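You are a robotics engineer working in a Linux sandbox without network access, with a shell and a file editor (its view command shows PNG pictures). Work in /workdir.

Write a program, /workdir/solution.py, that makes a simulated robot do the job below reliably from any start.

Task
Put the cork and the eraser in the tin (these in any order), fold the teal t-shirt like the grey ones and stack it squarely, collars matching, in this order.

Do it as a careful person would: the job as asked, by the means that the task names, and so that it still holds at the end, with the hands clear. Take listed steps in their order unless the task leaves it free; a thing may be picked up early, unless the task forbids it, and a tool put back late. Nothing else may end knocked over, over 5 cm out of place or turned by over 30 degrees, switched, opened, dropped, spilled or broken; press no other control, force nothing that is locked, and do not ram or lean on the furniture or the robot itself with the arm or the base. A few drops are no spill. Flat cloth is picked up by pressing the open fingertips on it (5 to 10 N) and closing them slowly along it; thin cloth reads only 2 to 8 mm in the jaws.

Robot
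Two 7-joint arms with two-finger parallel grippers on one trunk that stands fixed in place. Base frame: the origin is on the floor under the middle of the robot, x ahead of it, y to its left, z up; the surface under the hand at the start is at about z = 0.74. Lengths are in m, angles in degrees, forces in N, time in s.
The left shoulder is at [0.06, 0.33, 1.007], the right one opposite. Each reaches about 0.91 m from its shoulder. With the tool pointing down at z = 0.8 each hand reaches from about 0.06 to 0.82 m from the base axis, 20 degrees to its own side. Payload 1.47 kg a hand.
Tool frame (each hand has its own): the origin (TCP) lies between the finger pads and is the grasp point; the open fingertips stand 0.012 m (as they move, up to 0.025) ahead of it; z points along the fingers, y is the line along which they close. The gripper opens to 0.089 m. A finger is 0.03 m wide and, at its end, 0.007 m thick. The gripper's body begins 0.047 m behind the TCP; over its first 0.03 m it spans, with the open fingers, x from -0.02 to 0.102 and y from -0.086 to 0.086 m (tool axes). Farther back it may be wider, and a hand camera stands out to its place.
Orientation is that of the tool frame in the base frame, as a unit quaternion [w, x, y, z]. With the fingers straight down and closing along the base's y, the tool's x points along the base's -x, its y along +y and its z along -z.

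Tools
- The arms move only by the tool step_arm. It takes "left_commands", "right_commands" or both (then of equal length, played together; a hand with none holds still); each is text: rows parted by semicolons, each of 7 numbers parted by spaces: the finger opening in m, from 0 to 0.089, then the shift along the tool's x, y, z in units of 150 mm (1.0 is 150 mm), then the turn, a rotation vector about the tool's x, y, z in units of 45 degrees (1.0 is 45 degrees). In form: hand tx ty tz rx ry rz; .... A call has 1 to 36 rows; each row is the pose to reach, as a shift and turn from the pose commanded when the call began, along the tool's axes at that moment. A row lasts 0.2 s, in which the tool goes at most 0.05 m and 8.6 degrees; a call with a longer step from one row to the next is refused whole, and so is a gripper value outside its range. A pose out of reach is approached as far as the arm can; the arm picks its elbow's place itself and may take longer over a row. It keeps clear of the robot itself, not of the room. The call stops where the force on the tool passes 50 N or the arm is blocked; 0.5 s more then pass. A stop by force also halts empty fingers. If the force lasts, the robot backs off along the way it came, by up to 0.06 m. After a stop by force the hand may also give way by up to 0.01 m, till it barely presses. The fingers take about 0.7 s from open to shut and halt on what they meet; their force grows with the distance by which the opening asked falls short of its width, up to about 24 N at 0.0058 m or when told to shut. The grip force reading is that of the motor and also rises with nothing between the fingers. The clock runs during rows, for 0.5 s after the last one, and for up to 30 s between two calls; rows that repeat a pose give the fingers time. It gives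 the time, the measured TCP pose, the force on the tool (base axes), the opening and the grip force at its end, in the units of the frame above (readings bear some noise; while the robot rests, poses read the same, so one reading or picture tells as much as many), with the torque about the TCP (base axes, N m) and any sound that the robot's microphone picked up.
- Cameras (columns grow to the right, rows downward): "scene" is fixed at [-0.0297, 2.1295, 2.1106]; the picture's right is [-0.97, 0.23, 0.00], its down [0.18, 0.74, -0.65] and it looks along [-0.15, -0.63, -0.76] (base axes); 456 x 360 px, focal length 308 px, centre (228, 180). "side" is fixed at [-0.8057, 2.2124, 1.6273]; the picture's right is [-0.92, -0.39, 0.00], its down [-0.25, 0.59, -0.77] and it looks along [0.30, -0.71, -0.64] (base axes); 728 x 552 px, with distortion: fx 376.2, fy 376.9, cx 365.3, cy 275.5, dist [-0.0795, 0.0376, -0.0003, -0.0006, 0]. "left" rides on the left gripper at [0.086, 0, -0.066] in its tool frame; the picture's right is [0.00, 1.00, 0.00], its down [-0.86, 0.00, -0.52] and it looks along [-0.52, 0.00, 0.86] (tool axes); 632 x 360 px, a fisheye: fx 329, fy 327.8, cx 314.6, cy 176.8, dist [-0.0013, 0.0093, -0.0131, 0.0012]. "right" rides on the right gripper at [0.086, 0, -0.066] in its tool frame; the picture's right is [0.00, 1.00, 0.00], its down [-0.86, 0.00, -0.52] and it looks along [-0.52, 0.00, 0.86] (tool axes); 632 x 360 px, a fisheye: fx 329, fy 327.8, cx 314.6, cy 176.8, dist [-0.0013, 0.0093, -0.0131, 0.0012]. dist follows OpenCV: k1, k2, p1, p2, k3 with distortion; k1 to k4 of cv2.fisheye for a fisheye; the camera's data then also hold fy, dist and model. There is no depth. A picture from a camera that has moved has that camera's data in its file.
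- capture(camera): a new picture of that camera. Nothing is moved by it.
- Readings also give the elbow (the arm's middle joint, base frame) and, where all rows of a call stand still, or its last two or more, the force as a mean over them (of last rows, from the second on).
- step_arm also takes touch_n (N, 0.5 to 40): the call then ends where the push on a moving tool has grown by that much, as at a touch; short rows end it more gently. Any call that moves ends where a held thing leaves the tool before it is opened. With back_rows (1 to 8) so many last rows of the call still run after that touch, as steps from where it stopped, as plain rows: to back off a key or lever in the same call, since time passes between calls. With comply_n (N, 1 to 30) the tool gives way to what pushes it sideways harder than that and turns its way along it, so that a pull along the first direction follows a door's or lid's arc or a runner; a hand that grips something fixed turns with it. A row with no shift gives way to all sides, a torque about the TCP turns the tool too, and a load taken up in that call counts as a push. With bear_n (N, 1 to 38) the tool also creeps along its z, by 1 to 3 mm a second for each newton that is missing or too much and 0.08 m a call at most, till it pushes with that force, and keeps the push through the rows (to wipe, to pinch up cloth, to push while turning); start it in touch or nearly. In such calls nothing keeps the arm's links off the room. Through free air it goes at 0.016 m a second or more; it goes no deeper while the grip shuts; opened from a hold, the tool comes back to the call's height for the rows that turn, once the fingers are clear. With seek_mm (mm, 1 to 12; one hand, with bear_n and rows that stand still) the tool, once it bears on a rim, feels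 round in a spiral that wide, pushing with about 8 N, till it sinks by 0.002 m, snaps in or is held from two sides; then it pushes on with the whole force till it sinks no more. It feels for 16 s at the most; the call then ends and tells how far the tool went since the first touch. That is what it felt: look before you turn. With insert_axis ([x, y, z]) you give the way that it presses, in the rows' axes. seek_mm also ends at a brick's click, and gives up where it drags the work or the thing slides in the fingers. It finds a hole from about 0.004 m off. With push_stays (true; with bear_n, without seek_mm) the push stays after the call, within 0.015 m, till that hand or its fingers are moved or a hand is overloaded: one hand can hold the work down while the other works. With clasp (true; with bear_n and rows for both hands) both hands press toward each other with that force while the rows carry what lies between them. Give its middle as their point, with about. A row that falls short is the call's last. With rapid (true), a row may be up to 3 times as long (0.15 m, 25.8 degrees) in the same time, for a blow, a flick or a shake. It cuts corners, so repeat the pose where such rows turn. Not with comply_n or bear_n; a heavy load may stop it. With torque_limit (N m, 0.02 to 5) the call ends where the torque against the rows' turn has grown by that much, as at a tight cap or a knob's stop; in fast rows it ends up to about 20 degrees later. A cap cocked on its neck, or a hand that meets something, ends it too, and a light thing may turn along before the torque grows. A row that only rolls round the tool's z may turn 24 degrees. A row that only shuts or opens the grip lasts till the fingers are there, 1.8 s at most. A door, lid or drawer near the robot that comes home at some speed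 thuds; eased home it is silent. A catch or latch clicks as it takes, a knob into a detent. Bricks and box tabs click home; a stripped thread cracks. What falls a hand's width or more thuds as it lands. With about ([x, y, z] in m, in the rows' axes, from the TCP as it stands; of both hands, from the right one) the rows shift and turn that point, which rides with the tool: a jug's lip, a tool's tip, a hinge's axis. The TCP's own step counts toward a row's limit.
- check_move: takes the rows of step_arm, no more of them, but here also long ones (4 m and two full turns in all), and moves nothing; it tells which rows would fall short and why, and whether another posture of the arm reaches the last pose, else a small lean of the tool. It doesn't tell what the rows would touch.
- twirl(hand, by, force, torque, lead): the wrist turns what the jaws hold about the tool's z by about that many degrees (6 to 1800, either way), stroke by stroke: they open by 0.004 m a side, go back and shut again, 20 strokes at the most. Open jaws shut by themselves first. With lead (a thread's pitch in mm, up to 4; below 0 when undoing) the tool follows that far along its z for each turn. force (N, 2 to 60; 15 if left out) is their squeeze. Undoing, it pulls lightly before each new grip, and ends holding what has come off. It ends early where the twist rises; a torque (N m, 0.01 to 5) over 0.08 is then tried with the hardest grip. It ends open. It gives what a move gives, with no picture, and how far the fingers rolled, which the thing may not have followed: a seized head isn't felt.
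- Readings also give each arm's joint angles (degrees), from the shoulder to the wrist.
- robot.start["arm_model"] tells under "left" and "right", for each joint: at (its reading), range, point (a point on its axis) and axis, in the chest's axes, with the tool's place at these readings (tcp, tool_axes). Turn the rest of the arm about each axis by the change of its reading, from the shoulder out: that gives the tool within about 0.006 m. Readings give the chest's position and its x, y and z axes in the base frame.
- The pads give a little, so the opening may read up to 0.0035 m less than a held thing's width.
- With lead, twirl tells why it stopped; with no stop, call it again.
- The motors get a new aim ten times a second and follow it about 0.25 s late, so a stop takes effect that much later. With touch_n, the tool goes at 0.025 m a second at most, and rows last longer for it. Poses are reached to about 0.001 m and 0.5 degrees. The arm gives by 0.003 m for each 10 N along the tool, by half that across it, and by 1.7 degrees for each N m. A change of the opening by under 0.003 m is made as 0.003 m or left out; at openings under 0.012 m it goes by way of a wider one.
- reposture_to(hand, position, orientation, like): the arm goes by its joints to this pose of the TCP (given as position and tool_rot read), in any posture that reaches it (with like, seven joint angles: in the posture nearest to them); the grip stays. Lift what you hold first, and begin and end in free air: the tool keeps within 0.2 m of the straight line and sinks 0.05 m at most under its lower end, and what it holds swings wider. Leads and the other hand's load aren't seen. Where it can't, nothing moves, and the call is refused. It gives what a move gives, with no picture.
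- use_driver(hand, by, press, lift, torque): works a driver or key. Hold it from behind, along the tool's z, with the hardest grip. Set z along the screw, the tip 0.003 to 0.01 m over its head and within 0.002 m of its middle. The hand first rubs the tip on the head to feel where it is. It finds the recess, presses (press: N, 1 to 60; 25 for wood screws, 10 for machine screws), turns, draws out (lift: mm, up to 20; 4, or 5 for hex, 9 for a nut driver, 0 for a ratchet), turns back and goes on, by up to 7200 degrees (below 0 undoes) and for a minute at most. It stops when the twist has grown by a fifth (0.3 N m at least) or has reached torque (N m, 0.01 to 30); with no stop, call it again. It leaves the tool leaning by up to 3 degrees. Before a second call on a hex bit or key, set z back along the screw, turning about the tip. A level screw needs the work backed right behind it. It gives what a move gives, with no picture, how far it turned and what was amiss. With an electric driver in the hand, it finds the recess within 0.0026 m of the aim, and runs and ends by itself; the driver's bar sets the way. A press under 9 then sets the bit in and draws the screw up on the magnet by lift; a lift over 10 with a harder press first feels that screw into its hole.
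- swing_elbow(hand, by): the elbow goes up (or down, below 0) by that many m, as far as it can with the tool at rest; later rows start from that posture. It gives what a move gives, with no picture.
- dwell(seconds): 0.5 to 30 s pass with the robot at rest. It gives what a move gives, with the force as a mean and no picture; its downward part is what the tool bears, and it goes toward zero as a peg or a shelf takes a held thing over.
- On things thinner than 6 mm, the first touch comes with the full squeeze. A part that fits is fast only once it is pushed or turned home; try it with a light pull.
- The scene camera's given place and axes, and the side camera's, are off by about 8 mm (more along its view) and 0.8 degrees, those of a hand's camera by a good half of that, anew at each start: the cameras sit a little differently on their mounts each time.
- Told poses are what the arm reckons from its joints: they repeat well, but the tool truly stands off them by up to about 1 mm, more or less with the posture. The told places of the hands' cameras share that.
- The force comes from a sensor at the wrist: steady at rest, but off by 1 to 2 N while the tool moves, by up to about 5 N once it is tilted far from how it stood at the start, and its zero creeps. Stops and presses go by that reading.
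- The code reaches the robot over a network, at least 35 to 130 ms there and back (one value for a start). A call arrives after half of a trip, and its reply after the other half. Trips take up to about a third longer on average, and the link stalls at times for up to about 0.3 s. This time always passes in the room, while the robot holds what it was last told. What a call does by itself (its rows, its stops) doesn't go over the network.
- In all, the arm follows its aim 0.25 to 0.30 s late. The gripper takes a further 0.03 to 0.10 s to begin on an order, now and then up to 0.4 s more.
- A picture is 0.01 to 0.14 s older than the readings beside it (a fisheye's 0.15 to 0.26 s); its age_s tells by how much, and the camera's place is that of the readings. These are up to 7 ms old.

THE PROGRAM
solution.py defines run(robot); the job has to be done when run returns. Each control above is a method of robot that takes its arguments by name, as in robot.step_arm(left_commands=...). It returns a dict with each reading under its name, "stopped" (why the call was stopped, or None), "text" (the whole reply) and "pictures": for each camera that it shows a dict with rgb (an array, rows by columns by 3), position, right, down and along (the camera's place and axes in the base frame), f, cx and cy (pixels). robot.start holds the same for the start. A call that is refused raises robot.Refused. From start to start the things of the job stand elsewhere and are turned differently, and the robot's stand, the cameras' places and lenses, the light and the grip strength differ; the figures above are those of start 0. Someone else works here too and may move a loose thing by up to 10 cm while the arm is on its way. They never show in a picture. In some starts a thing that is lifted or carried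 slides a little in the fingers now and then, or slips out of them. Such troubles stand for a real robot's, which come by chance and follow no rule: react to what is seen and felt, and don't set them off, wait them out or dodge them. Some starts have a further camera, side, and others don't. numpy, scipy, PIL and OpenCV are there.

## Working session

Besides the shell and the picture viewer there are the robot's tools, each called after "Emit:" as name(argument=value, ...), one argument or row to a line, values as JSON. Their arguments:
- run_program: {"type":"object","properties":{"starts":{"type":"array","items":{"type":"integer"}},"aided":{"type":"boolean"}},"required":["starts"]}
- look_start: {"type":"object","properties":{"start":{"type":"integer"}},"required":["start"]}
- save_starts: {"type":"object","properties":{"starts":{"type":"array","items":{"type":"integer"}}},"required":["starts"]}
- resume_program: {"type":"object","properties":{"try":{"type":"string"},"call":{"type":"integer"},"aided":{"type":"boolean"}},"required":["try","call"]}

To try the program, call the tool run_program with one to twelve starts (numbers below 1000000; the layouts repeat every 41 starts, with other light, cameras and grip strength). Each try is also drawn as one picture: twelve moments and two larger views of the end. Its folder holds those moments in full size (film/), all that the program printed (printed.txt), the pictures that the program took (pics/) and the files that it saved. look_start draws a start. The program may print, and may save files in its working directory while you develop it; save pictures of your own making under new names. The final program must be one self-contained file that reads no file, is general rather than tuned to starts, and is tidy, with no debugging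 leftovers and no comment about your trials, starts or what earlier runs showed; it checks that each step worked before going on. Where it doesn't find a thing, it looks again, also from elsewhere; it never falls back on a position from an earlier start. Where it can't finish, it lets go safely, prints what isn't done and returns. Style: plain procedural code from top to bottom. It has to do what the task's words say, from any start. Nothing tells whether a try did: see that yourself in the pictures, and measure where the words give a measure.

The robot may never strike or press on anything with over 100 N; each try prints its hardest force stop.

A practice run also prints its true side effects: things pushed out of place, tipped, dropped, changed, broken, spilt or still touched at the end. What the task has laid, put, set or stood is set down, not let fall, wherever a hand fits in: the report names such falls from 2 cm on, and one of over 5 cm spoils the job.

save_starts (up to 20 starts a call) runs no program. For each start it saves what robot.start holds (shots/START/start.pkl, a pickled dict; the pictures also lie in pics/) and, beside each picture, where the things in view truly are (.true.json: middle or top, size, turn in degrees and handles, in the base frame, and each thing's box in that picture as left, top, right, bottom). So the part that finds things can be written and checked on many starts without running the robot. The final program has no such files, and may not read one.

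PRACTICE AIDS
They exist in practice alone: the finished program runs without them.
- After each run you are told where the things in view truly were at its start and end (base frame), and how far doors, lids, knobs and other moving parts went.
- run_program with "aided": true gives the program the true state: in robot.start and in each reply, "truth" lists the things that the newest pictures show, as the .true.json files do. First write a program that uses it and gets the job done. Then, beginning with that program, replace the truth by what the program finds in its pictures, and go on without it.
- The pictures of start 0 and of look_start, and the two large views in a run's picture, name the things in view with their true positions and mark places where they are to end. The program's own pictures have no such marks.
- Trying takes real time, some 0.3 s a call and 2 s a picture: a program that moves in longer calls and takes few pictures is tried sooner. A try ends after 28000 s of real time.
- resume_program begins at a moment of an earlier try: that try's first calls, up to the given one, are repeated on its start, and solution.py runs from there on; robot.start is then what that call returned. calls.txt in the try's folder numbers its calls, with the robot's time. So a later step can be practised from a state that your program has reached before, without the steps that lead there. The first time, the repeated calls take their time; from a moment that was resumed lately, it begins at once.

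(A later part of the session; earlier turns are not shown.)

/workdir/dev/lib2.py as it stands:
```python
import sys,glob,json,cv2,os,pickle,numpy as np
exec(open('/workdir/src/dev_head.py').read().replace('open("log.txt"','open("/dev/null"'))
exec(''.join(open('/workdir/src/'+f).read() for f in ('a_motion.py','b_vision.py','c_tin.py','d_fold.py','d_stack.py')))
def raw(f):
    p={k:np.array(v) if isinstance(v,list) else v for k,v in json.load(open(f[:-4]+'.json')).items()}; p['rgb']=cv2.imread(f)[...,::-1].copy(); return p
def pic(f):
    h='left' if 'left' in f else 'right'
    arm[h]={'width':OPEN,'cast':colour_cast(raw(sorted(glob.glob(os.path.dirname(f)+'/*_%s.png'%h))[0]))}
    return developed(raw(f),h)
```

Emit:
run_program(
  starts=[537578,661280,695471,426093,239106,482317,394772,405110,851530,353758,391641,199725],
)

```text
start 537578: the program ran to its end; ended at 356 s after 187 calls; force stops 0; side effects: none; picture: runs/081_start537578/film.png
truly, at the start (base frame, m): cork middle [0.444, -0.175, 0.757], turned -88.0 degrees; tin top [0.723, -0.33, 0.744], turned -90.0 degrees; eraser middle [0.453, 0.243, 0.748], turned -109.0 degrees; teal t-shirt middle [0.571, 0.02, 0.742], its own corners (two of the hem, then the upper outer ends) [[0.34, -0.146, 0.742], [0.339, 0.187, 0.742], [0.686, 0.273, 0.743], [0.686, -0.232, 0.743]], the middle of its top edge [0.774, 0.02, 0.742], 100% lying open; folded grey t-shirt middle [0.505, -0.376, 0.771], turned -92.0 degrees; palette middle [0.443, 0.383, 0.749], turned -90.0 degrees; folded grey t-shirt middle [0.515, -0.375, 0.75], turned -94.0 degrees; thimble cup middle [0.37, 0.381, 0.753], turned -90.0 degrees; model cradle middle [0.536, 0.41, 0.747], turned -90.0 degrees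; wooden painting handle middle [0.448, 0.453, 0.768], turned -90.0 degrees; thimble cup middle [0.37, 0.443, 0.753], turned -90.0 degrees; coal store middle [0.632, 0.44, 0.774], turned -90.0 degrees; tin middle [0.723, -0.33, 0.75], turned -90.0 degrees
truly, at the end (base frame, m): cork middle [0.732, -0.36, 0.761], turned -111.0 degrees; tin top [0.723, -0.33, 0.744], turned -90.0 degrees; eraser middle [0.728, -0.3, 0.752], turned -178.0 degrees; teal t-shirt middle [0.499, -0.379, 0.794], its own corners (two of the hem, then the upper outer ends) [[0.602, -0.348, 0.792], [0.591, -0.402, 0.791], [0.535, -0.33, 0.795], [0.493, -0.378, 0.801]], the middle of its top edge [0.604, -0.38, 0.789], 27% lying open; drip tray middle [0.365, 0.579, 0.746], turned -90.0 degrees; purple brush middle [0.424, 0.566, 0.756], turned 1.0 degrees; red round brush middle [0.382, 0.772, 0.756], turned 1.0 degrees; thimble cup middle [0.37, 0.443, 0.753], turned -90.0 degrees; red round brush middle [0.424, 0.772, 0.756], turned 1.0 degrees; wooden painting handle middle [0.448, 0.453, 0.768], turned -90.0 degrees; thimble cup middle [0.37, 0.381, 0.753], turned -90.0 degrees

start 661280: the program ran to its end; ended at 319 s after 166 calls; force stops 0; side effects: none; picture: runs/081_start661280/film.png
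truly, at the start (base frame, m): cork middle [0.345, -0.155, 0.757], turned 8.0 degrees; tin top [0.743, -0.332, 0.744], turned -113.0 degrees; eraser middle [0.369, 0.288, 0.748], turned -103.0 degrees; teal t-shirt middle [0.521, 0.07, 0.742], its own corners (two of the hem, then the upper outer ends) [[0.29, -0.097, 0.742], [0.29, 0.236, 0.742], [0.636, 0.322, 0.743], [0.636, -0.182, 0.743]], the middle of its top edge [0.724, 0.07, 0.742], 100% lying open; folded grey t-shirt middle [0.48, -0.334, 0.771], turned -94.0 degrees; folded grey t-shirt middle [0.49, -0.334, 0.75], turned -96.0 degrees; palette middle [0.393, 0.433, 0.749], turned -90.0 degrees; model cradle middle [0.486, 0.46, 0.747], turned -90.0 degrees; thimble cup middle [0.32, 0.431, 0.753], turned -90.0 degrees; wooden painting handle middle [0.398, 0.503, 0.768], turned -90.0 degrees; coal store middle [0.582, 0.49, 0.774], turned -90.0 degrees; thimble cup middle [0.32, 0.493, 0.753], turned -90.0 degrees; tin middle [0.743, -0.332, 0.75], turned -113.0 degrees
truly, at the end (base frame, m): cork middle [0.731, -0.359, 0.761], turned -25.0 degrees; tin top [0.743, -0.332, 0.744], turned -113.0 degrees; eraser middle [0.754, -0.294, 0.752], turned -177.0 degrees; teal t-shirt middle [0.468, -0.333, 0.794], its own corners (two of the hem, then the upper outer ends) [[0.565, -0.297, 0.792], [0.553, -0.356, 0.797], [0.504, -0.292, 0.803], [0.496, -0.285, 0.8]], the middle of its top edge [0.576, -0.349, 0.783], 28% lying open; drip tray middle [0.315, 0.629, 0.746], turned -90.0 degrees; purple brush middle [0.374, 0.616, 0.756], turned 1.0 degrees; thimble cup middle [0.32, 0.493, 0.753], turned -90.0 degrees; wooden painting handle middle [0.398, 0.503, 0.768], turned -90.0 degrees; thimble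 cup middle [0.32, 0.431, 0.753], turned -90.0 degrees; red round brush middle [0.332, 0.822, 0.756], turned 1.0 degrees; red round brush middle [0.374, 0.822, 0.756], turned 1.0 degrees; palette middle [0.393, 0.433, 0.749], turned -90.0 degrees; model cradle middle [0.486, 0.46, 0.747], turned -90.0 degrees

start 695471: the program ran to its end; ended at 314 s after 167 calls; force stops 0; side effects: none; picture: runs/081_start695471/film.png
truly, at the start (base frame, m): cork middle [0.381, -0.227, 0.757], turned 117.0 degrees; tin top [0.697, -0.389, 0.744], turned -73.0 degrees; eraser middle [0.511, 0.335, 0.748], turned 121.0 degrees; teal t-shirt middle [0.521, 0.02, 0.742], its own corners (two of the hem, then the upper outer ends) [[0.29, -0.146, 0.742], [0.289, 0.187, 0.742], [0.636, 0.273, 0.743], [0.636, -0.232, 0.743]], the middle of its top edge [0.724, 0.02, 0.742], 100% lying open; folded grey t-shirt middle [0.444, -0.425, 0.771], turned -87.0 degrees; folded grey t-shirt middle [0.455, -0.419, 0.75], turned -90.0 degrees; palette middle [0.393, 0.383, 0.749], turned -90.0 degrees; thimble cup middle [0.32, 0.381, 0.753], turned -90.0 degrees; model cradle middle [0.486, 0.41, 0.747], turned -90.0 degrees; wooden painting handle middle [0.398, 0.453, 0.768], turned -90.0 degrees; coal store middle [0.582, 0.44, 0.774], turned -90.0 degrees; thimble cup middle [0.32, 0.443, 0.753], turned -90.0 degrees
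truly, at the end (base frame, m): cork middle [0.706, -0.422, 0.761], turned 92.0 degrees; tin top [0.697, -0.389, 0.744], turned -73.0 degrees; eraser middle [0.682, -0.356, 0.752], turned 89.0 degrees; teal t-shirt middle [0.438, -0.425, 0.795], its own corners (two of the hem, then the upper outer ends) [[0.533, -0.403, 0.79], [0.53, -0.44, 0.795], [0.47, -0.373, 0.798], [0.461, -0.39, 0.797]], the middle of its top edge [0.546, -0.43, 0.785], 26% lying open; drip tray middle [0.315, 0.579, 0.746], turned -90.0 degrees; purple brush middle [0.374, 0.566, 0.756], turned 1.0 degrees; red round brush middle [0.332, 0.772, 0.756], turned 1.0 degrees; thimble cup middle [0.32, 0.443, 0.753], turned -90.0 degrees; red round brush middle [0.374, 0.772, 0.756], turned 1.0 degrees; wooden painting handle middle [0.398, 0.453, 0.768], turned -90.0 degrees; thimble cup middle [0.32, 0.381, 0.753], turned -90.0 degrees; palette middle [0.393, 0.383, 0.749], turned -90.0 degrees; stubby brown paint pot middle [0.435, 0.877, 0.775], turned -90.0 degrees

start 426093: the program ran to its end; ended at 322 s after 168 calls; force stops 0; side effects: none; picture: runs/081_start426093/film.png
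truly, at the start (base frame, m): cork middle [0.372, -0.227, 0.757], turned -13.0 degrees; tin top [0.726, -0.398, 0.744], turned -105.0 degrees; eraser middle [0.515, 0.256, 0.748], turned -84.0 degrees; teal t-shirt middle [0.521, 0.02, 0.742], its own corners (two of the hem, then the upper outer ends) [[0.29, -0.146, 0.742], [0.289, 0.187, 0.742], [0.636, 0.273, 0.743], [0.636, -0.232, 0.743]], the middle of its top edge [0.724, 0.02, 0.742], 100% lying open; palette middle [0.393, 0.383, 0.749], turned -90.0 degrees; model cradle middle [0.486, 0.41, 0.747], turned -90.0 degrees; folded grey t-shirt middle [0.437, -0.425, 0.771], turned -89.0 degrees; coal store middle [0.582, 0.44, 0.774], turned -90.0 degrees; thimble cup middle [0.32, 0.381, 0.753], turned -90.0 degrees; folded grey t-shirt middle [0.447, -0.421, 0.75], turned -91.0 degrees; wooden painting handle middle [0.398, 0.453, 0.768], turned -90.0 degrees; thimble cup middle [0.32, 0.443, 0.753], turned -90.0 degrees
truly, at the end (base frame, m): cork middle [0.717, -0.427, 0.761], turned -40.0 degrees; tin top [0.726, -0.398, 0.744], turned -105.0 degrees; eraser middle [0.733, -0.361, 0.752], turned 177.0 degrees; teal t-shirt middle [0.43, -0.428, 0.793], its own corners (two of the hem, then the upper outer ends) [[0.53, -0.397, 0.792], [0.521, -0.456, 0.792], [0.457, -0.372, 0.803], [0.446, -0.364, 0.803]], the middle of its top edge [0.538, -0.421, 0.791], 28% lying open; drip tray middle [0.315, 0.579, 0.746], turned -90.0 degrees; purple brush middle [0.374, 0.566, 0.756], turned 1.0 degrees; red round brush middle [0.332, 0.772, 0.756], turned 1.0 degrees; thimble cup middle [0.32, 0.443, 0.753], turned -90.0 degrees; red round brush middle [0.374, 0.772, 0.756], turned 1.0 degrees; wooden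 painting handle middle [0.398, 0.453, 0.768], turned -90.0 degrees; thimble cup middle [0.32, 0.381, 0.753], turned -90.0 degrees; palette middle [0.393, 0.383, 0.749], turned -90.0 degrees; stubby brown paint pot middle [0.435, 0.877, 0.775], turned -90.0 degrees

start 239106: the program ran to its end; ended at 324 s after 163 calls; force stops 0; side effects: none; picture: runs/081_start239106/film.png
truly, at the start (base frame, m): cork middle [0.348, -0.299, 0.757], turned -104.0 degrees; tin top [0.664, -0.41, 0.744], turned -96.0 degrees; eraser middle [0.277, 0.258, 0.748], turned 140.0 degrees; teal t-shirt middle [0.471, -0.03, 0.742], its own corners (two of the hem, then the upper outer ends) [[0.24, -0.197, 0.742], [0.24, 0.136, 0.742], [0.586, 0.222, 0.743], [0.586, -0.282, 0.743]], the middle of its top edge [0.674, -0.03, 0.742], 100% lying open; folded grey t-shirt middle [0.438, -0.457, 0.771], turned -93.0 degrees; folded grey t-shirt middle [0.448, -0.456, 0.75], turned -95.0 degrees; tin middle [0.664, -0.41, 0.75], turned -96.0 degrees; palette middle [0.343, 0.333, 0.749], turned -90.0 degrees; thimble cup middle [0.27, 0.331, 0.753], turned -90.0 degrees; model cradle middle [0.436, 0.36, 0.747], turned -90.0 degrees
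truly, at the end (base frame, m): cork middle [0.667, -0.442, 0.761], turned -120.0 degrees; tin top [0.665, -0.41, 0.744], turned -96.0 degrees; eraser middle [0.673, -0.373, 0.752], turned -4.0 degrees; teal t-shirt middle [0.432, -0.456, 0.794], its own corners (two of the hem, then the upper outer ends) [[0.536, -0.43, 0.792], [0.525, -0.484, 0.797], [0.461, -0.404, 0.802], [0.449, -0.429, 0.808]], the middle of its top edge [0.535, -0.465, 0.792], 27% lying open; red round brush middle [0.282, 0.722, 0.756], turned 1.0 degrees; purple brush middle [0.324, 0.516, 0.756], turned 1.0 degrees; drip tray middle [0.265, 0.529, 0.746], turned -90.0 degrees; red round brush middle [0.324, 0.722, 0.756], turned 1.0 degrees; wooden painting handle middle [0.348, 0.403, 0.768], turned -90.0 degrees; stubby brown paint pot middle [0.385, 0.827, 0.775], turned -90.0 degrees; thimble cup middle [0.27, 0.393, 0.753], turned -90.0 degrees; stubby red paint pot middle [0.455, 0.827, 0.775], turned -90.0 degrees; thimble cup middle [0.27, 0.331, 0.753], turned -90.0 degrees; palette middle [0.343, 0.333, 0.749], turned -90.0 degrees

start 482317: the program ran to its end; ended at 301 s after 159 calls; force stops 0; side effects: none; picture: runs/081_start482317/film.png
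truly, at the start (base frame, m): cork middle [0.297, -0.217, 0.757], turned -174.0 degrees; tin top [0.642, -0.347, 0.744], turned -113.0 degrees; eraser middle [0.35, 0.347, 0.748], turned 146.0 degrees; teal t-shirt middle [0.471, 0.07, 0.742], its own corners (two of the hem, then the upper outer ends) [[0.24, -0.097, 0.742], [0.24, 0.236, 0.742], [0.586, 0.322, 0.743], [0.586, -0.182, 0.743]], the middle of its top edge [0.674, 0.07, 0.742], 100% lying open; folded grey t-shirt middle [0.4, -0.368, 0.771], turned -89.0 degrees; folded grey t-shirt middle [0.41, -0.364, 0.75], turned -91.0 degrees; coal store middle [0.532, 0.49, 0.774], turned -90.0 degrees; model cradle middle [0.436, 0.46, 0.747], turned -90.0 degrees; palette middle [0.343, 0.433, 0.749], turned -90.0 degrees; wooden painting handle middle [0.348, 0.503, 0.768], turned -90.0 degrees; tin middle [0.642, -0.347, 0.75], turned -113.0 degrees; thimble cup middle [0.27, 0.431, 0.753], turned -90.0 degrees; thimble cup middle [0.27, 0.493, 0.753], turned -90.0 degrees
truly, at the end (base frame, m): cork middle [0.629, -0.377, 0.761], turned 156.0 degrees; tin top [0.642, -0.347, 0.744], turned -113.0 degrees; eraser middle [0.659, -0.313, 0.752], turned 92.0 degrees; teal t-shirt middle [0.391, -0.375, 0.795], its own corners (two of the hem, then the upper outer ends) [[0.492, -0.36, 0.795], [0.481, -0.397, 0.792], [0.418, -0.323, 0.8], [0.406, -0.335, 0.802]], the middle of its top edge [0.498, -0.371, 0.792], 26% lying open; purple brush middle [0.324, 0.616, 0.756], turned 1.0 degrees; drip tray middle [0.265, 0.629, 0.746], turned -90.0 degrees; wooden painting handle middle [0.348, 0.503, 0.768], turned -90.0 degrees; thimble cup middle [0.27, 0.493, 0.753], turned -90.0 degrees; thimble cup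 middle [0.27, 0.431, 0.753], turned -90.0 degrees; red round brush middle [0.282, 0.822, 0.756], turned 1.0 degrees; palette middle [0.343, 0.433, 0.749], turned -90.0 degrees; red round brush middle [0.324, 0.822, 0.756], turned 1.0 degrees; model cradle middle [0.436, 0.46, 0.747], turned -90.0 degrees; coal store middle [0.532, 0.49, 0.774], turned -90.0 degrees

start 394772: the program ran to its end; ended at 301 s after 157 calls; force stops 0; side effects: none; picture: runs/081_start394772/film.png
truly, at the start (base frame, m): cork middle [0.396, -0.179, 0.757], turned -78.0 degrees; tin top [0.706, -0.255, 0.744], turned -108.0 degrees; eraser middle [0.245, 0.295, 0.748], turned -155.0 degrees; teal t-shirt middle [0.471, 0.07, 0.742], its own corners (two of the hem, then the upper outer ends) [[0.24, -0.097, 0.742], [0.24, 0.236, 0.742], [0.586, 0.322, 0.743], [0.586, -0.182, 0.743]], the middle of its top edge [0.674, 0.07, 0.742], 100% lying open; folded grey t-shirt middle [0.429, -0.343, 0.771], turned -83.0 degrees; folded grey t-shirt middle [0.441, -0.334, 0.75], turned -86.0 degrees; tin middle [0.706, -0.255, 0.75], turned -108.0 degrees; palette middle [0.343, 0.433, 0.749], turned -90.0 degrees; model cradle middle [0.436, 0.46, 0.747], turned -90.0 degrees; thimble cup middle [0.27, 0.431, 0.753], turned -90.0 degrees; coal store middle [0.532, 0.49, 0.774], turned -90.0 degrees
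truly, at the end (base frame, m): cork middle [0.697, -0.284, 0.761], turned -97.0 degrees; tin top [0.706, -0.255, 0.744], turned -108.0 degrees; eraser middle [0.717, -0.218, 0.752], turned -170.0 degrees; teal t-shirt middle [0.421, -0.344, 0.795], its own corners (two of the hem, then the upper outer ends) [[0.512, -0.295, 0.795], [0.512, -0.352, 0.797], [0.45, -0.305, 0.804], [0.448, -0.284, 0.804]], the middle of its top edge [0.526, -0.339, 0.784], 28% lying open; purple brush middle [0.324, 0.616, 0.756], turned 1.0 degrees; drip tray middle [0.265, 0.629, 0.746], turned -90.0 degrees; wooden painting handle middle [0.348, 0.503, 0.768], turned -90.0 degrees; thimble cup middle [0.27, 0.493, 0.753], turned -90.0 degrees; thimble cup middle [0.27, 0.431, 0.753], turned -90.0 degrees; red round brush middle [0.282, 0.822, 0.756], turned 1.0 degrees; palette middle [0.343, 0.433, 0.749], turned -90.0 degrees; red round brush middle [0.324, 0.822, 0.756], turned 1.0 degrees; model cradle middle [0.436, 0.46, 0.747], turned -90.0 degrees; coal store middle [0.532, 0.49, 0.774], turned -90.0 degrees

start 405110: the program ran to its end; ended at 297 s after 155 calls; force stops 0; side effects: none; picture: runs/081_start405110/film.png
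truly, at the start (base frame, m): cork middle [0.266, -0.164, 0.757], turned -95.0 degrees; tin top [0.647, -0.295, 0.744], turned -103.0 degrees; eraser middle [0.405, 0.318, 0.748], turned -56.0 degrees; teal t-shirt middle [0.471, 0.07, 0.742], its own corners (two of the hem, then the upper outer ends) [[0.24, -0.096, 0.742], [0.239, 0.237, 0.742], [0.586, 0.323, 0.743], [0.586, -0.182, 0.743]], the middle of its top edge [0.674, 0.07, 0.742], 100% lying open; folded grey t-shirt middle [0.355, -0.31, 0.771], turned -97.0 degrees; folded grey t-shirt middle [0.365, -0.314, 0.75], turned -100.0 degrees; palette middle [0.343, 0.433, 0.749], turned -90.0 degrees; model cradle middle [0.436, 0.46, 0.747], turned -90.0 degrees; thimble cup middle [0.27, 0.431, 0.753], turned -90.0 degrees; coal store middle [0.532, 0.49, 0.774], turned -90.0 degrees; wooden painting handle middle [0.348, 0.503, 0.768], turned -90.0 degrees
truly, at the end (base frame, m): cork middle [0.642, -0.325, 0.761], turned -135.0 degrees; tin top [0.648, -0.295, 0.744], turned -103.0 degrees; eraser middle [0.658, -0.267, 0.752], turned -174.0 degrees; teal t-shirt middle [0.346, -0.311, 0.794], its own corners (two of the hem, then the upper outer ends) [[0.443, -0.302, 0.796], [0.432, -0.354, 0.791], [0.378, -0.27, 0.806], [0.368, -0.272, 0.803]], the middle of its top edge [0.455, -0.319, 0.789], 27% lying open; purple brush middle [0.324, 0.616, 0.756], turned 1.0 degrees; drip tray middle [0.265, 0.629, 0.746], turned -90.0 degrees; wooden painting handle middle [0.348, 0.503, 0.768], turned -90.0 degrees; thimble cup middle [0.27, 0.493, 0.753], turned -90.0 degrees; thimble cup middle [0.27, 0.431, 0.753], turned -90.0 degrees; red round brush middle [0.282, 0.822, 0.756], turned 1.0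 degrees; palette middle [0.343, 0.433, 0.749], turned -90.0 degrees; red round brush middle [0.324, 0.822, 0.756], turned 1.0 degrees; model cradle middle [0.436, 0.46, 0.747], turned -90.0 degrees; coal store middle [0.532, 0.49, 0.774], turned -90.0 degrees

start 851530: the program ran to its end; ended at 313 s after 165 calls; force stops 0; side effects: none; picture: runs/081_start851530/film.png
truly, at the start (base frame, m): cork middle [0.355, -0.184, 0.757], turned -100.0 degrees; tin top [0.756, -0.278, 0.744], turned -104.0 degrees; eraser middle [0.3, 0.3, 0.748], turned -71.0 degrees; teal t-shirt middle [0.521, 0.07, 0.742], its own corners (two of the hem, then the upper outer ends) [[0.29, -0.097, 0.742], [0.29, 0.236, 0.742], [0.636, 0.322, 0.743], [0.636, -0.182, 0.743]], the middle of its top edge [0.724, 0.07, 0.742], 100% lying open; folded grey t-shirt middle [0.465, -0.333, 0.771], turned -91.0 degrees; folded grey t-shirt middle [0.475, -0.331, 0.75], turned -94.0 degrees; thimble cup middle [0.32, 0.431, 0.753], turned -90.0 degrees; palette middle [0.393, 0.433, 0.749], turned -90.0 degrees
truly, at the end (base frame, m): cork middle [0.755, -0.308, 0.761], turned -123.0 degrees; tin top [0.757, -0.277, 0.744], turned -104.0 degrees; eraser middle [0.763, -0.24, 0.752], turned -172.0 degrees; teal t-shirt middle [0.457, -0.336, 0.793], its own corners (two of the hem, then the upper outer ends) [[0.557, -0.304, 0.792], [0.549, -0.357, 0.793], [0.49, -0.289, 0.804], [0.479, -0.286, 0.801]], the middle of its top edge [0.565, -0.342, 0.788], 28% lying open; drip tray middle [0.315, 0.629, 0.746], turned -90.0 degrees; purple brush middle [0.374, 0.616, 0.756], turned 1.0 degrees; thimble cup middle [0.32, 0.493, 0.753], turned -90.0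 degrees; wooden painting handle middle [0.398, 0.503, 0.768], turned -90.0 degrees; thimble cup middle [0.32, 0.431, 0.753], turned -90.0 degrees; red round brush middle [0.332, 0.822, 0.756], turned 1.0 degrees; red round brush middle [0.374, 0.822, 0.756], turned 1.0 degrees; palette middle [0.393, 0.433, 0.749], turned -90.0 degrees; model cradle middle [0.486, 0.46, 0.747], turned -90.0 degrees

start 353758: the program ran to its end; ended at 318 s after 166 calls; force stops 0; side effects: none; picture: runs/081_start353758/film.png
truly, at the start (base frame, m): cork middle [0.476, -0.198, 0.757], turned -148.0 degrees; tin top [0.789, -0.315, 0.744], turned -52.0 degrees; eraser middle [0.362, 0.322, 0.748], turned 40.0 degrees; teal t-shirt middle [0.521, 0.07, 0.742], its own corners (two of the hem, then the upper outer ends) [[0.29, -0.097, 0.742], [0.29, 0.236, 0.742], [0.636, 0.322, 0.743], [0.636, -0.182, 0.743]], the middle of its top edge [0.724, 0.07, 0.742], 100% lying open; folded grey t-shirt middle [0.43, -0.354, 0.771], turned -94.0 degrees; folded grey t-shirt middle [0.44, -0.356, 0.75], turned -97.0 degrees; palette middle [0.393, 0.433, 0.749], turned -90.0 degrees; thimble cup middle [0.32, 0.431, 0.753], turned -90.0 degrees; model cradle middle [0.486, 0.46, 0.747], turned -90.0 degrees; wooden painting handle middle [0.398, 0.503, 0.768], turned -90.0 degrees; coal store middle [0.582, 0.49, 0.774], turned -90.0 degrees
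truly, at the end (base frame, m): cork middle [0.813, -0.336, 0.761], turned -168.0 degrees; tin top [0.79, -0.315, 0.744], turned -52.0 degrees; eraser middle [0.77, -0.281, 0.752], turned 4.0 degrees; teal t-shirt middle [0.425, -0.353, 0.794], its own corners (two of the hem, then the upper outer ends) [[0.528, -0.329, 0.792], [0.516, -0.382, 0.793], [0.458, -0.304, 0.803], [0.451, -0.302, 0.802]], the middle of its top edge [0.531, -0.367, 0.789], 27% lying open; drip tray middle [0.315, 0.629, 0.746], turned -90.0 degrees; purple brush middle [0.374, 0.616, 0.756], turned 1.0 degrees; thimble cup middle [0.32, 0.493, 0.753], turned -90.0 degrees; wooden painting handle middle [0.398, 0.503, 0.768], turned -90.0 degrees; thimble cup middle [0.32, 0.431, 0.753], turned -90.0 degrees; red round brush middle [0.332, 0.822, 0.756], turned 1.0 degrees; red round brush middle [0.374, 0.822, 0.756], turned 1.0 degrees; palette middle [0.393, 0.433, 0.749], turned -90.0 degrees; model cradle middle [0.486, 0.46, 0.747], turned -90.0 degrees

start 391641: the program ran to its end; ended at 321 s after 167 calls; force stops 0; side effects: none; picture: runs/081_start391641/film.png
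truly, at the start (base frame, m): cork middle [0.51, -0.207, 0.757], turned -146.0 degrees; tin top [0.737, -0.342, 0.744], turned -59.0 degrees; eraser middle [0.346, 0.354, 0.748], turned -172.0 degrees; teal t-shirt middle [0.521, 0.07, 0.742], its own corners (two of the hem, then the upper outer ends) [[0.29, -0.096, 0.742], [0.289, 0.237, 0.742], [0.636, 0.323, 0.743], [0.636, -0.182, 0.743]], the middle of its top edge [0.724, 0.07, 0.742], 100% lying open; folded grey t-shirt middle [0.444, -0.377, 0.771], turned -88.0 degrees; folded grey t-shirt middle [0.455, -0.372, 0.75], turned -90.0 degrees; palette middle [0.393, 0.433, 0.749], turned -90.0 degrees; tin middle [0.737, -0.342, 0.75], turned -59.0 degrees; model cradle middle [0.486, 0.46, 0.747], turned -90.0 degrees; thimble cup middle [0.32, 0.431, 0.753], turned -90.0 degrees; coal store middle [0.582, 0.49, 0.774], turned -90.0 degrees; wooden painting handle middle [0.398, 0.503, 0.768], turned -90.0 degrees; thimble cup middle [0.32, 0.493, 0.753], turned -90.0 degrees
truly, at the end (base frame, m): cork middle [0.756, -0.369, 0.761], turned -164.0 degrees; tin top [0.737, -0.342, 0.744], turned -59.0 degrees; eraser middle [0.723, -0.308, 0.752], turned -178.0 degrees; teal t-shirt middle [0.439, -0.375, 0.794], its own corners (two of the hem, then the upper outer ends) [[0.534, -0.337, 0.792], [0.525, -0.393, 0.792], [0.474, -0.324, 0.808], [0.465, -0.311, 0.809]], the middle of its top edge [0.546, -0.373, 0.785], 27% lying open; drip tray middle [0.315, 0.629, 0.746], turned -90.0 degrees; purple brush middle [0.374, 0.616, 0.756], turned 1.0 degrees; thimble cup middle [0.32, 0.493, 0.753], turned -90.0 degrees; wooden painting handle middle [0.398, 0.503, 0.768], turned -90.0 degrees; thimble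 cup middle [0.32, 0.431, 0.753], turned -90.0 degrees; red round brush middle [0.332, 0.822, 0.756], turned 1.0 degrees; red round brush middle [0.374, 0.822, 0.756], turned 1.0 degrees; palette middle [0.393, 0.433, 0.749], turned -90.0 degrees; model cradle middle [0.486, 0.46, 0.747], turned -90.0 degrees

start 199725: the program ran to its end; ended at 300 s after 158 calls; force stops 0; side effects: none; picture: runs/081_start199725/film.png
truly, at the start (base frame, m): cork middle [0.265, -0.117, 0.757], turned -174.0 degrees; tin top [0.688, -0.297, 0.744], turned -62.0 degrees; eraser middle [0.324, 0.283, 0.748], turned 16.0 degrees; teal t-shirt middle [0.471, 0.07, 0.742], its own corners (two of the hem, then the upper outer ends) [[0.24, -0.096, 0.742], [0.239, 0.237, 0.742], [0.586, 0.323, 0.743], [0.586, -0.182, 0.743]], the middle of its top edge [0.674, 0.07, 0.742], 100% lying open; coal store middle [0.532, 0.49, 0.774], turned -90.0 degrees; model cradle middle [0.436, 0.46, 0.747], turned -90.0 degrees; palette middle [0.343, 0.433, 0.749], turned -90.0 degrees; wooden painting handle middle [0.348, 0.503, 0.768], turned -90.0 degrees; thimble cup middle [0.27, 0.431, 0.753], turned -90.0 degrees; folded grey t-shirt middle [0.398, -0.367, 0.771], turned -93.0 degrees; folded grey t-shirt middle [0.408, -0.367, 0.75], turned -95.0 degrees; thimble cup middle [0.27, 0.493, 0.753], turned -90.0 degrees
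truly, at the end (base frame, m): cork middle [0.709, -0.321, 0.761], turned 141.0 degrees; tin top [0.688, -0.297, 0.744], turned -62.0 degrees; eraser middle [0.669, -0.263, 0.752], turned 7.0 degrees; teal t-shirt middle [0.394, -0.368, 0.794], its own corners (two of the hem, then the upper outer ends) [[0.493, -0.342, 0.792], [0.478, -0.396, 0.791], [0.43, -0.318, 0.803], [0.42, -0.321, 0.801]], the middle of its top edge [0.498, -0.374, 0.785], 26% lying open; purple brush middle [0.324, 0.616, 0.756], turned 1.0 degrees; drip tray middle [0.265, 0.629, 0.746], turned -90.0 degrees; wooden painting handle middle [0.348, 0.503, 0.768], turned -90.0 degrees; thimble cup middle [0.27, 0.493, 0.753], turned -90.0 degrees; thimble cup middle [0.27, 0.431, 0.753], turned -90.0 degrees; red round brush middle [0.282, 0.822, 0.756], turned 1.0 degrees; palette middle [0.343, 0.433, 0.749], turned -90.0 degrees; red round brush middle [0.324, 0.822, 0.756], turned 1.0 degrees; model cradle middle [0.436, 0.46, 0.747], turned -90.0 degrees; coal store middle [0.532, 0.49, 0.774], turned -90.0 degrees
```

```bash
cd /workdir/dev; python3 fin2.py 081 2>&1 | cut -c1-200; cat ../runs/081*/printed.txt; grep -H '!!' ../runs/081*/log.txt | cut -c1-220; sed -n 20,75p ../runs/081_start537578/log.txt | grep -v "swing\|plan" | cut -c1-200
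```

```text
199725 pile 0.398 -0.368 -3.0 size 218 x 180 box 221 x 187 yaw 0.2 beyond (collar fold left right) [-2. -7. -1. -1.] 28 pics
239106 pile 0.438 -0.457 -3.0 size 218 x 182 box 221 x 192 yaw 0.7 beyond (collar fold left right) [-3. -5.  4. -1.] 29 pics
353758 pile 0.43 -0.354 -4.0 size 223 x 181 box 227 x 189 yaw -0.3 beyond (collar fold left right) [ 2. -5. -4.  4.] 29 pics
391641 pile 0.444 -0.377 2.0 size 223 x 179 box 223 x 191 yaw 2.6 beyond (collar fold left right) [-1. -5.  4. -1.] 29 pics
394772 pile 0.429 -0.343 7.0 size 227 x 186 box 230 x 196 yaw -0.3 beyond (collar fold left right) [ 2. -1.  1.  6.] 28 pics
405110 pile 0.355 -0.31 -7.0 size 221 x 182 box 228 x 188 yaw 2.1 beyond (collar fold left right) [-1.  0. -5.  5.] 28 pics
426093 pile 0.437 -0.425 1.0 size 218 x 196 box 222 x 208 yaw 2.9 beyond (collar fold left right) [-0. -7. 12.  7.] 29 pics
482317 pile 0.4 -0.368 1.0 size 219 x 179 box 221 x 184 yaw 0.2 beyond (collar fold left right) [ -4.  -4. -10.   4.] 28 pics
537578 pile 0.505 -0.376 -2.0 size 217 x 182 box 219 x 185 yaw 0.1 beyond (collar fold left right) [-2. -9. -7.  3.] 33 pics
661280 pile 0.48 -0.334 -4.0 size 221 x 190 box 226 x 200 yaw 2.9 beyond (collar fold left right) [-4.  1.  5.  6.] 29 pics
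695471 pile 0.444 -0.425 3.0 size 225 x 178 box 227 x 187 yaw -2.0 beyond (collar fold left right) [ 1. -3. -4.  2.] 29 pics
851530 pile 0.465 -0.333 -1.0 size 220 x 185 box 222 x 199 yaw 1.3 beyond (collar fold left right) [-2. -5.  4.  6.] 29 pics
../runs/081_start482317/log.txt:  38.8 !! new posture for carrying
  19.2 survey [0.5577 0.0236] -0.5512535491012134 {'middle': array([ 0.5062, -0.3754]), 'yaw': -1.1239217865366413, 'height': 0.033003467426209375, 'size': array([0.2177, 0.1795]), 'score': 0.73047721
  19.2 == checkpoint survey
  27.9 picture v06
  27.9 tin {'middle': array([ 0.7284, -0.3259]), 'yaw': 92, 'score': 0.94901454}
  27.9 grip 1 right 0.0
  30.6    posture right [ 14.  -2.   8. 137.   0.  46.  -0.] [  6.  -3.  16. 137.   1.  45.  -1.]
  31.9 picture v07
  31.9 hover cork [ 0.4455 -0.1754] {'middle': array([ 0.4413, -0.1763]), 'yaw': 22.053152084350586, 'rank': 2.037333050516706} opening 0.06
  33.1 picture v08
  33.1 low {'middle': array([ 0.4384, -0.1742]), 'yaw': 40.11581802368164, 'rank': 1.8854972947422257}
  37.0 gripped 0.0272
  45.3 play ended: short 0.0078 stopped in row 6 (right hand): the force on the tool changed by as much as was asked; the commanded pose now lies on the row's line, as far along as t
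  45.3 set down at -0.0003
  52.7 picture v09
  52.7 tin {'middle': array([ 0.729 , -0.3339]), 'yaw': 92, 'score': 0.9298778}
  52.7 after carry cork [ 0.7295 -0.3599] None
  54.7 picture v10
  56.6    posture right [ 15.  -1.   4. 121. -18.  32.  32.] [  4.  -1.  14. 121. -18.  31.  31.]
  56.6 picture v11
  56.6 grip 1 right 0.0
  60.6 picture v12
  60.6 hover eraser [0.452  0.2434] {'middle': array([0.4526, 0.2424]), 'yaw': 71.33102416992188, 'rank': 2.49011799689272} opening 0.055
  61.9 picture v13
  61.9 low {'middle': array([0.4529, 0.2418]), 'yaw': 70.6166000366211, 'rank': 2.1602891517793057}
  65.8 gripped 0.0212
  76.8 play ended: short 0.0074 stopped in row 7 (right hand): the force on the tool changed by as much as was asked; the commanded pose now lies on the row's line, as far along as t
  76.8 set down at -0.0010
  84.3 picture v14
  84.3 tin {'middle': array([ 0.7263, -0.333 ]), 'yaw': 92, 'score': 0.96955556}
  84.3 after carry eraser [ 0.7278 -0.2999] {'middle': array([ 0.73  , -0.2989]), 'yaw': 1.385543942451477, 'rank': 1.4783029830932937}
  84.3 == checkpoint tin
  86.8 picture v15
  86.8 cloth [0.3377 0.0204] yaw 0.3 len 0.4487 half 0.1657
  86.8    left  [166. 166. 166. 166. 166. 166. 213. 241. 258. 212. 131.] right [166. 166. 166. 166. 166. 166. 214. 242. 259. 212. 134.]
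  86.8    end   [434. 448. 443. 437. 434. 437. 444. 447. 434.]
  94.8 picture v16
  94.8 still there? 309 [0.0031 0.0034 0.0198]
```

View /workdir/dev/m.jpg

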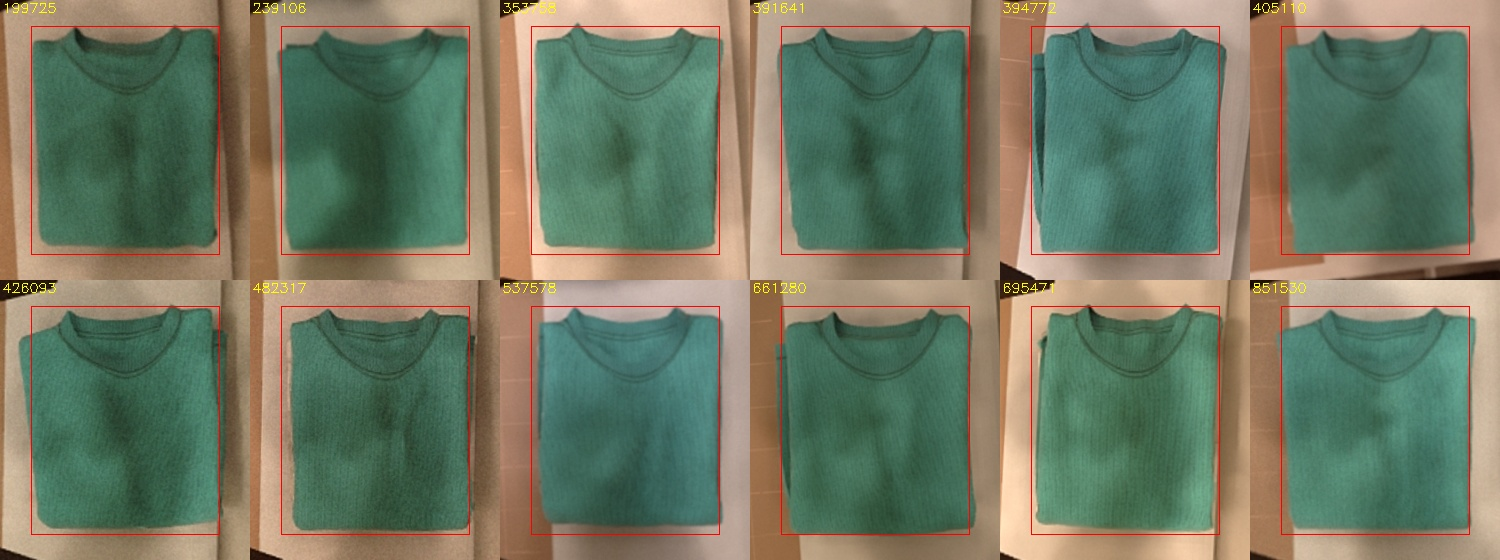

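```bash
cd /workdir/dev; cat seq2.py | head -50; for s in 426093 394772 661280; do echo $s; grep -v "swing\|plan\|posture" ../runs/081_start$s/log.txt | sed -n '/checkpoint strip/,$p' | cut -c1-190 | grep -v "stroked\|picture"; done | head -120
```

```text
# collar ends: after the collar fold, staged, final
import sys,glob,json,cv2,os,numpy as np
exec(open('/workdir/src/dev_head.py').read().replace('open("log.txt"','open("/dev/null"'))
exec(''.join(open('/workdir/src/'+f).read() for f in ('a_motion.py','b_vision.py')))
exec(open('/workdir/dev/lib2.py').read())
def pic_old(f):
    p={k:np.array(v) if isinstance(v,list) else v for k,v in json.load(open(f[:-4]+'.json')).items()}; p['rgb']=cv2.imread(f)[...,::-1].copy(); return developed(p)
cols=[]
for d in [r for a in sys.argv[1:] for r in sorted(glob.glob('/workdir/runs/%s*'%a))]:
    fs=sorted(glob.glob(d+'/pics/*_right.png')); dev=os.path.exists(d+'/log.txt')
    if len(fs)<20: continue
    fix=calibrate([pic(fs[0])],np.zeros(3),np.eye(3))*0; col=[]
    for k,h,yaw in ((-6,0.015,180),(-3,0.015,-25),(-1,0.057,0)):
        v=mounted(pic(fs[k-dev]),fix); c=cloth_in([v],h,yaw,0.8)
        if c is None: col.append(np.zeros((125,440,3),np.uint8)); continue
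        xy=at(c,c['length']+0.002,0)+np.stack(np.meshgrid(-np.arange(125)*0.0005,-np.arange(-220,220)*0.0005,indexing='ij'),-1)@flat(c['yaw']).T
        px=project(v,np.dstack([xy,np.full(xy.shape[:2],TABLE+h)])).astype(np.float32)
        im=cv2.remap(v['rgb'],px[...,0],px[...,1],cv2.INTER_CUBIC); im=cv2.convertScaleAbs(im,alpha=150/np.median(im[...,1]))
        for x in range(0,440,20): cv2.line(im,(x,118),(x,125),(255,255,0),1)
        cv2.putText(im,d.split('start')[1],(180,110),0,0.5,(255,255,0),1); col.append(im)
    cols.append(np.hstack(col))
cv2.imwrite('/workdir/dev/m.jpg',np.vstack(cols)[...,::-1])
426093
 177.5 == checkpoint strip
 187.2 pressed | l tip=[0.2501 0.6198 0.315 ] F=[0.  0.3 0. ] w=0.0258 | r tip=[0.3953 0.0198 0.0044] F=[-0.8 -0.5  4. ] w=0.0859
 188.4 slid | l tip=[0.2502 0.6198 0.315 ] F=[0.1 0.3 0.1] w=0.0258 | r tip=[0.3804 0.0197 0.0046] F=[ 1.8 -0.2  3.4] w=0.0859
 196.3 cloth [0.2709 0.0196] yaw 0.1 len 0.4455 half 0.0878
 196.3    left  [87. 87. 88. 88. 88. 90. 90. 91. 91. 91. 91.] right [87. 87. 87. 89. 88. 88. 88. 87. 88. 87. 86.]
 196.3    end   [429. 441. 442. 435. 432. 433. 439. 446. 433.]
 203.4 still there? 280 [0.0015 0.0018 0.0023]
 207.8 pressed | l tip=[0.699  0.0895 0.0053] F=[-0.7  1.2  6.2] w=0.0407 | r tip=[ 0.6962 -0.0448  0.0043] F=[ 0.3 -1.   6.6] w=0.0399
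 210.4 pinched | l tip=[0.6802 0.0888 0.006 ] F=[1.  0.3 5.5] w=0.0019 | r tip=[ 0.6783 -0.0436  0.0049] F=[1.6 0.6 5.4] w=0.0046
 213.2 tugged | l tip=[0.7364 0.0908 0.0089] F=[-0.5 -0.5  0.1] w=0.0019 | r tip=[ 0.7319 -0.0461  0.0088] F=[-0.2  0.8  0.8] w=0.0023
 220.5 over | l tip=[0.3451 0.0894 0.0264] F=[ 0.2 -0.4  0.5] w=0.0019 | r tip=[ 0.3495 -0.0455  0.0253] F=[0.2 0.5 0.5] w=0.0023
 233.2 cloth [0.5275 0.0172] yaw 177.4 len 0.2211 half 0.0921
 233.2    left  [91. 93. 93. 91. 92.] right [93. 93. 93. 92. 91.]
 233.2    end   [207. 215. 218. 212. 208. 206. 206. 209. 198.]
 233.2 == checkpoint bundle
 237.7 pile {'middle': array([ 0.4377, -0.4247]), 'yaw': 2.659675581503251, 'height': 0.0333538655943735, 'size': array([0.2185, 0.1779]), 'score': 0.7920947297448224}
 252.7 pressed | l tip=[0.2497 0.62   0.3151] F=[ 0.3  0.3 -0.2] w=0.0258 | r tip=[0.398  0.0238 0.0126] F=[-0.7 -0.4  3.3] w=0.0863
 261.8 slid | l tip=[0.2497 0.62   0.3151] F=[0.  0.  0.1] w=0.0258 | r tip=[ 0.5182 -0.0976  0.0115] F=[-0.1  1.6  4.2] w=0.0866
 269.9 cloth [ 0.3985 -0.0378] yaw -25.5 len 0.2218 half 0.0911
 269.9    left  [91. 92. 91. 90. 93.] right [92. 91. 92. 91. 90.]
 269.9    end   [216. 219. 223. 211. 204. 205. 206. 212. 197.]
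 269.9 == checkpoint staged
 269.9 haul 44 0.02 (14, 12) 0.0
 277.9 still there? 338 [0.0018 0.0042 0.0055]
 285.1 pressed | l tip=[ 0.4003 -0.1152  0.0081] F=[-1.7  0.6  5.9] w=0.0540 | r tip=[ 0.5249 -0.1719  0.0071] F=[-0.4 -1.4  6.4] w=0.0543
 287.8 pinched | l tip=[ 0.4131 -0.0929  0.0103] F=[ 0.3 -2.1  6.3] w=0.0087 | r tip=[ 0.5365 -0.1476  0.0098] F=[-1.8 -0.9  6.9] w=0.0084
 295.0 hauled 25 | l tip=[ 0.3616 -0.4651  0.0677] F=[1.8 0.1 0.7] w=0.0076 | r tip=[ 0.5016 -0.4686  0.0653] F=[-1.6  0.2  0.4] w=0.0080
 305.8 == checkpoint drawn
 314.9 stacked [ 0.3313 -0.4336] yaw 3.9 len 0.2172 half 0.0977
 314.9    left  [ 93.  95.  98. 101. 104.] right [ 91.  96.  98. 100. 103.]
 314.9    end   [214. 215. 212. 208. 206. 208. 213. 215. 200.]
 314.9 OFF [ 0.002  -0.0017] 1.1935677103189102
394772
 178.5 == checkpoint strip
 186.1 still there? 290 [0.0022 0.0028 0.0033]
 191.3 pressed | l tip=[0.6544 0.1429 0.005 ] F=[-0.9  1.1  5.8] w=0.0407 | r tip=[0.6612 0.0088 0.0035] F=[-0.9 -1.3  5.8] w=0.0407
 194.0 pinched | l tip=[0.6362 0.1417 0.0057] F=[ 2.  -0.7  5.9] w=0.0067 | r tip=[0.6435 0.009  0.0045] F=[1.9 0.2 6. ] w=0.0056
 196.2 tugged | l tip=[0.6909 0.1457 0.0085] F=[ 0.1 -0.1  0.1] w=0.0063 | r tip=[0.6989 0.0084 0.0084] F=[-0.9  0.7  1.3] w=0.0037
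 203.3 over | l tip=[0.3144 0.1372 0.0272] F=[ 0.9  0.2 -0.1] w=0.0041 | r tip=[0.3153 0.0022 0.0247] F=[-0.1  0.1  0.9] w=0.0037
 216.0 cloth [0.4899 0.0656] yaw 182.0 len 0.2260 half 0.0904
 216.0    left  [87. 90. 92. 91. 89.] right [92. 91. 90. 89. 97.]
 216.0    end   [208. 218. 215. 211. 208. 215. 227. 215. 207.]
 216.0 == checkpoint bundle
 220.4 pile {'middle': array([ 0.4297, -0.3427]), 'yaw': 7.977000961293044, 'height': 0.0345024162380674, 'size': array([0.2174, 0.1776]), 'score': 0.7785940885331397}
 235.6 pressed | l tip=[0.2503 0.6202 0.3155] F=[0.6 0.1 0. ] w=0.0259 | r tip=[0.3575 0.0615 0.0104] F=[-0.3 -0.3  3.6] w=0.0866
 244.6 slid | l tip=[0.2503 0.6203 0.3154] F=[ 1.1  0.3 -0.2] w=0.0259 | r tip=[ 0.4785 -0.0089  0.0091] F=[-0.8  0.7  4.7] w=0.0869
 252.8 cloth [0.3513 0.0269] yaw -16.1 len 0.2236 half 0.0900
 252.8    left  [87. 90. 91. 90. 87.] right [92. 91. 90. 88. 94.]
 252.8    end   [213. 217. 217. 209. 200. 209. 224. 214. 197.]
 252.8 == checkpoint staged
 252.8 haul 44 0.02 (14, 12) 0.0
 259.8 still there? 354 [0.0024 0.0048 0.0079]
 265.1 pressed | l tip=[ 0.3656 -0.0506  0.0079] F=[-1.6  0.2  6.2] w=0.0544 | r tip=[ 0.4988 -0.0885  0.0066] F=[-1.6 -1.9  7.7] w=0.0548
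 267.7 pinched | l tip=[ 0.3742 -0.0255  0.0096] F=[ 0.4 -1.7  6.1] w=0.0070 | r tip=[ 0.5074 -0.0626  0.0084] F=[-1.2 -1.8  6.3] w=0.0067
 274.1 hauled 25 | l tip=[ 0.3561 -0.3906  0.0706] F=[ 2.4 -0.2  0. ] w=0.0067 | r tip=[ 0.5001 -0.3829  0.0658] F=[-2.5  0.4 -0.2] w=0.0063
 284.6 == checkpoint drawn
 293.8 stacked [ 0.3186 -0.3546] yaw 6.6 len 0.2250 half 0.0923
 293.8    left  [83. 91. 92. 94. 94.] right [94. 92. 92. 95. 99.]
 293.8    end   [213. 222. 213. 209. 206. 211. 226. 217. 211.]
 293.8 OFF [0.0008 0.0009] -1.3477246353767267
661280
 177.7 == checkpoint strip
 187.7 pressed | l tip=[0.2496 0.6198 0.3148] F=[ 0.1 -0.2  0.3] w=0.0255 | r tip=[0.3954 0.0702 0.0048] F=[-0.6 -0.4  3.4] w=0.0861
 188.9 slid | l tip=[0.2497 0.6198 0.3148] F=[ 0.2 -0.2  0.4] w=0.0255 | r tip=[0.3802 0.0693 0.0047] F=[ 1.1 -0.6  3.3] w=0.0861
 197.5 cloth [0.2715 0.0666] yaw 1.0 len 0.4439 half 0.0897
 197.5    left  [87. 89. 90. 90. 90. 90. 91. 91. 91. 91. 90.] right [88. 89. 90. 90. 90. 91. 90. 90. 90. 89. 89.]
 197.5    end   [429. 443. 438. 432. 430. 432. 440. 441. 430.]
 205.0 still there? 322 [0.0023 0.003  0.0035]
 210.4 pressed | l tip=[0.6944 0.1417 0.0044] F=[-0.7  0.9  5.9] w=0.0399 | r tip=[0.6977 0.0088 0.0059] F=[-0.8 -1.5  6.3] w=0.0408
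 213.0 pinched | l tip=[0.6765 0.1405 0.0054] F=[ 1.7 -0.4  6. ] w=0.0060 | r tip=[0.6791 0.0092 0.0071] F=[1.1 0.5 5.3] w=0.0033
 215.3 tugged | l tip=[0.7296 0.1443 0.0084] F=[ 0.1 -1.2  0.7] w=0.0027 | r tip=[0.7342 0.0076 0.0085] F=[-1.4  0.2  2.2] w=0.0027
 222.3 over | l tip=[0.3464 0.137  0.0252] F=[ 0.6 -0.6  1.3] w=0.0027 | r tip=[0.3469 0.003  0.0249] F=[-0.5  0.1  0.8] w=0.0027
 236.4 cloth [0.5203 0.0708] yaw 183.8 len 0.2195 half 0.0915
 236.4    left  [95. 92. 92. 91. 89.] right [95. 92. 92. 90. 93.]
 236.4    end   [208. 213. 199. 196. 197. 211. 219. 213. 207.]
 236.4 == checkpoint bundle
 240.2 pile {'middle': array([ 0.4807, -0.3346]), 'yaw': -2.654443321509291, 'height': 0.03239107817410394, 'size': array([0.2186, 0.1793]), 'score': 0.7693876233724807}
 254.6 pressed | l tip=[0.2501 0.62   0.3152] F=[ 0.  -0.4  0.5] w=0.0261 | r tip=[0.3915 0.0626 0.0115] F=[-0.8 -0.5  3.6] w=0.0873
 263.1 slid | l tip=[0.25   0.62   0.3152] F=[ 0.  -0.2  0.6] w=0.0261 | r tip=[ 0.5896 -0.0162  0.0095] F=[-1.4 -0.3  4. ] w=0.0876
 270.7 cloth [0.4741 0.0355] yaw -26.1 len 0.2201 half 0.0899
 270.7    left  [95. 91. 90. 88. 87.] right [95. 92. 90. 88. 91.]
 270.7    end   [212. 214. 205. 200. 199. 209. 221. 213. 207.]
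 270.7 == checkpoint staged
 270.7 haul 44 0.02 (14, 12) 0.0
 276.8 still there? 418 [0.0027 0.0066 0.0089]
 283.4 pressed | l tip=[ 0.4735 -0.0439  0.0082] F=[-1.1  1.1  5.7] w=0.0543 | r tip=[ 0.5977 -0.0985  0.007 ] F=[-1.4 -2.   5.8] w=0.0540
 286.0 pinched | l tip=[ 0.4862 -0.0219  0.0108] F=[ 0.  -1.3  6.6] w=0.0075 | r tip=[ 0.6103 -0.0744  0.0087] F=[-1.7 -1.9  6.2] w=0.0084
 293.3 hauled 25 | l tip=[ 0.4013 -0.3708  0.0646] F=[2.4 1.  2. ] w=0.0072 | r tip=[ 0.5388 -0.3837  0.0639] F=[-1.7 -0.1  0.3] w=0.0075
 303.8 == checkpoint drawn
 311.9 stacked [ 0.3672 -0.3306] yaw -1.2 len 0.2209 half 0.0948
 311.9    left  [89. 94. 96. 96. 94.] right [ 97.  94.  94.  97. 101.]
 311.9    end   [215. 220. 210. 207. 207. 211. 222. 214. 213.]
 311.9 OFF [-0.0031  0.0016] 1.4978831884667305
```

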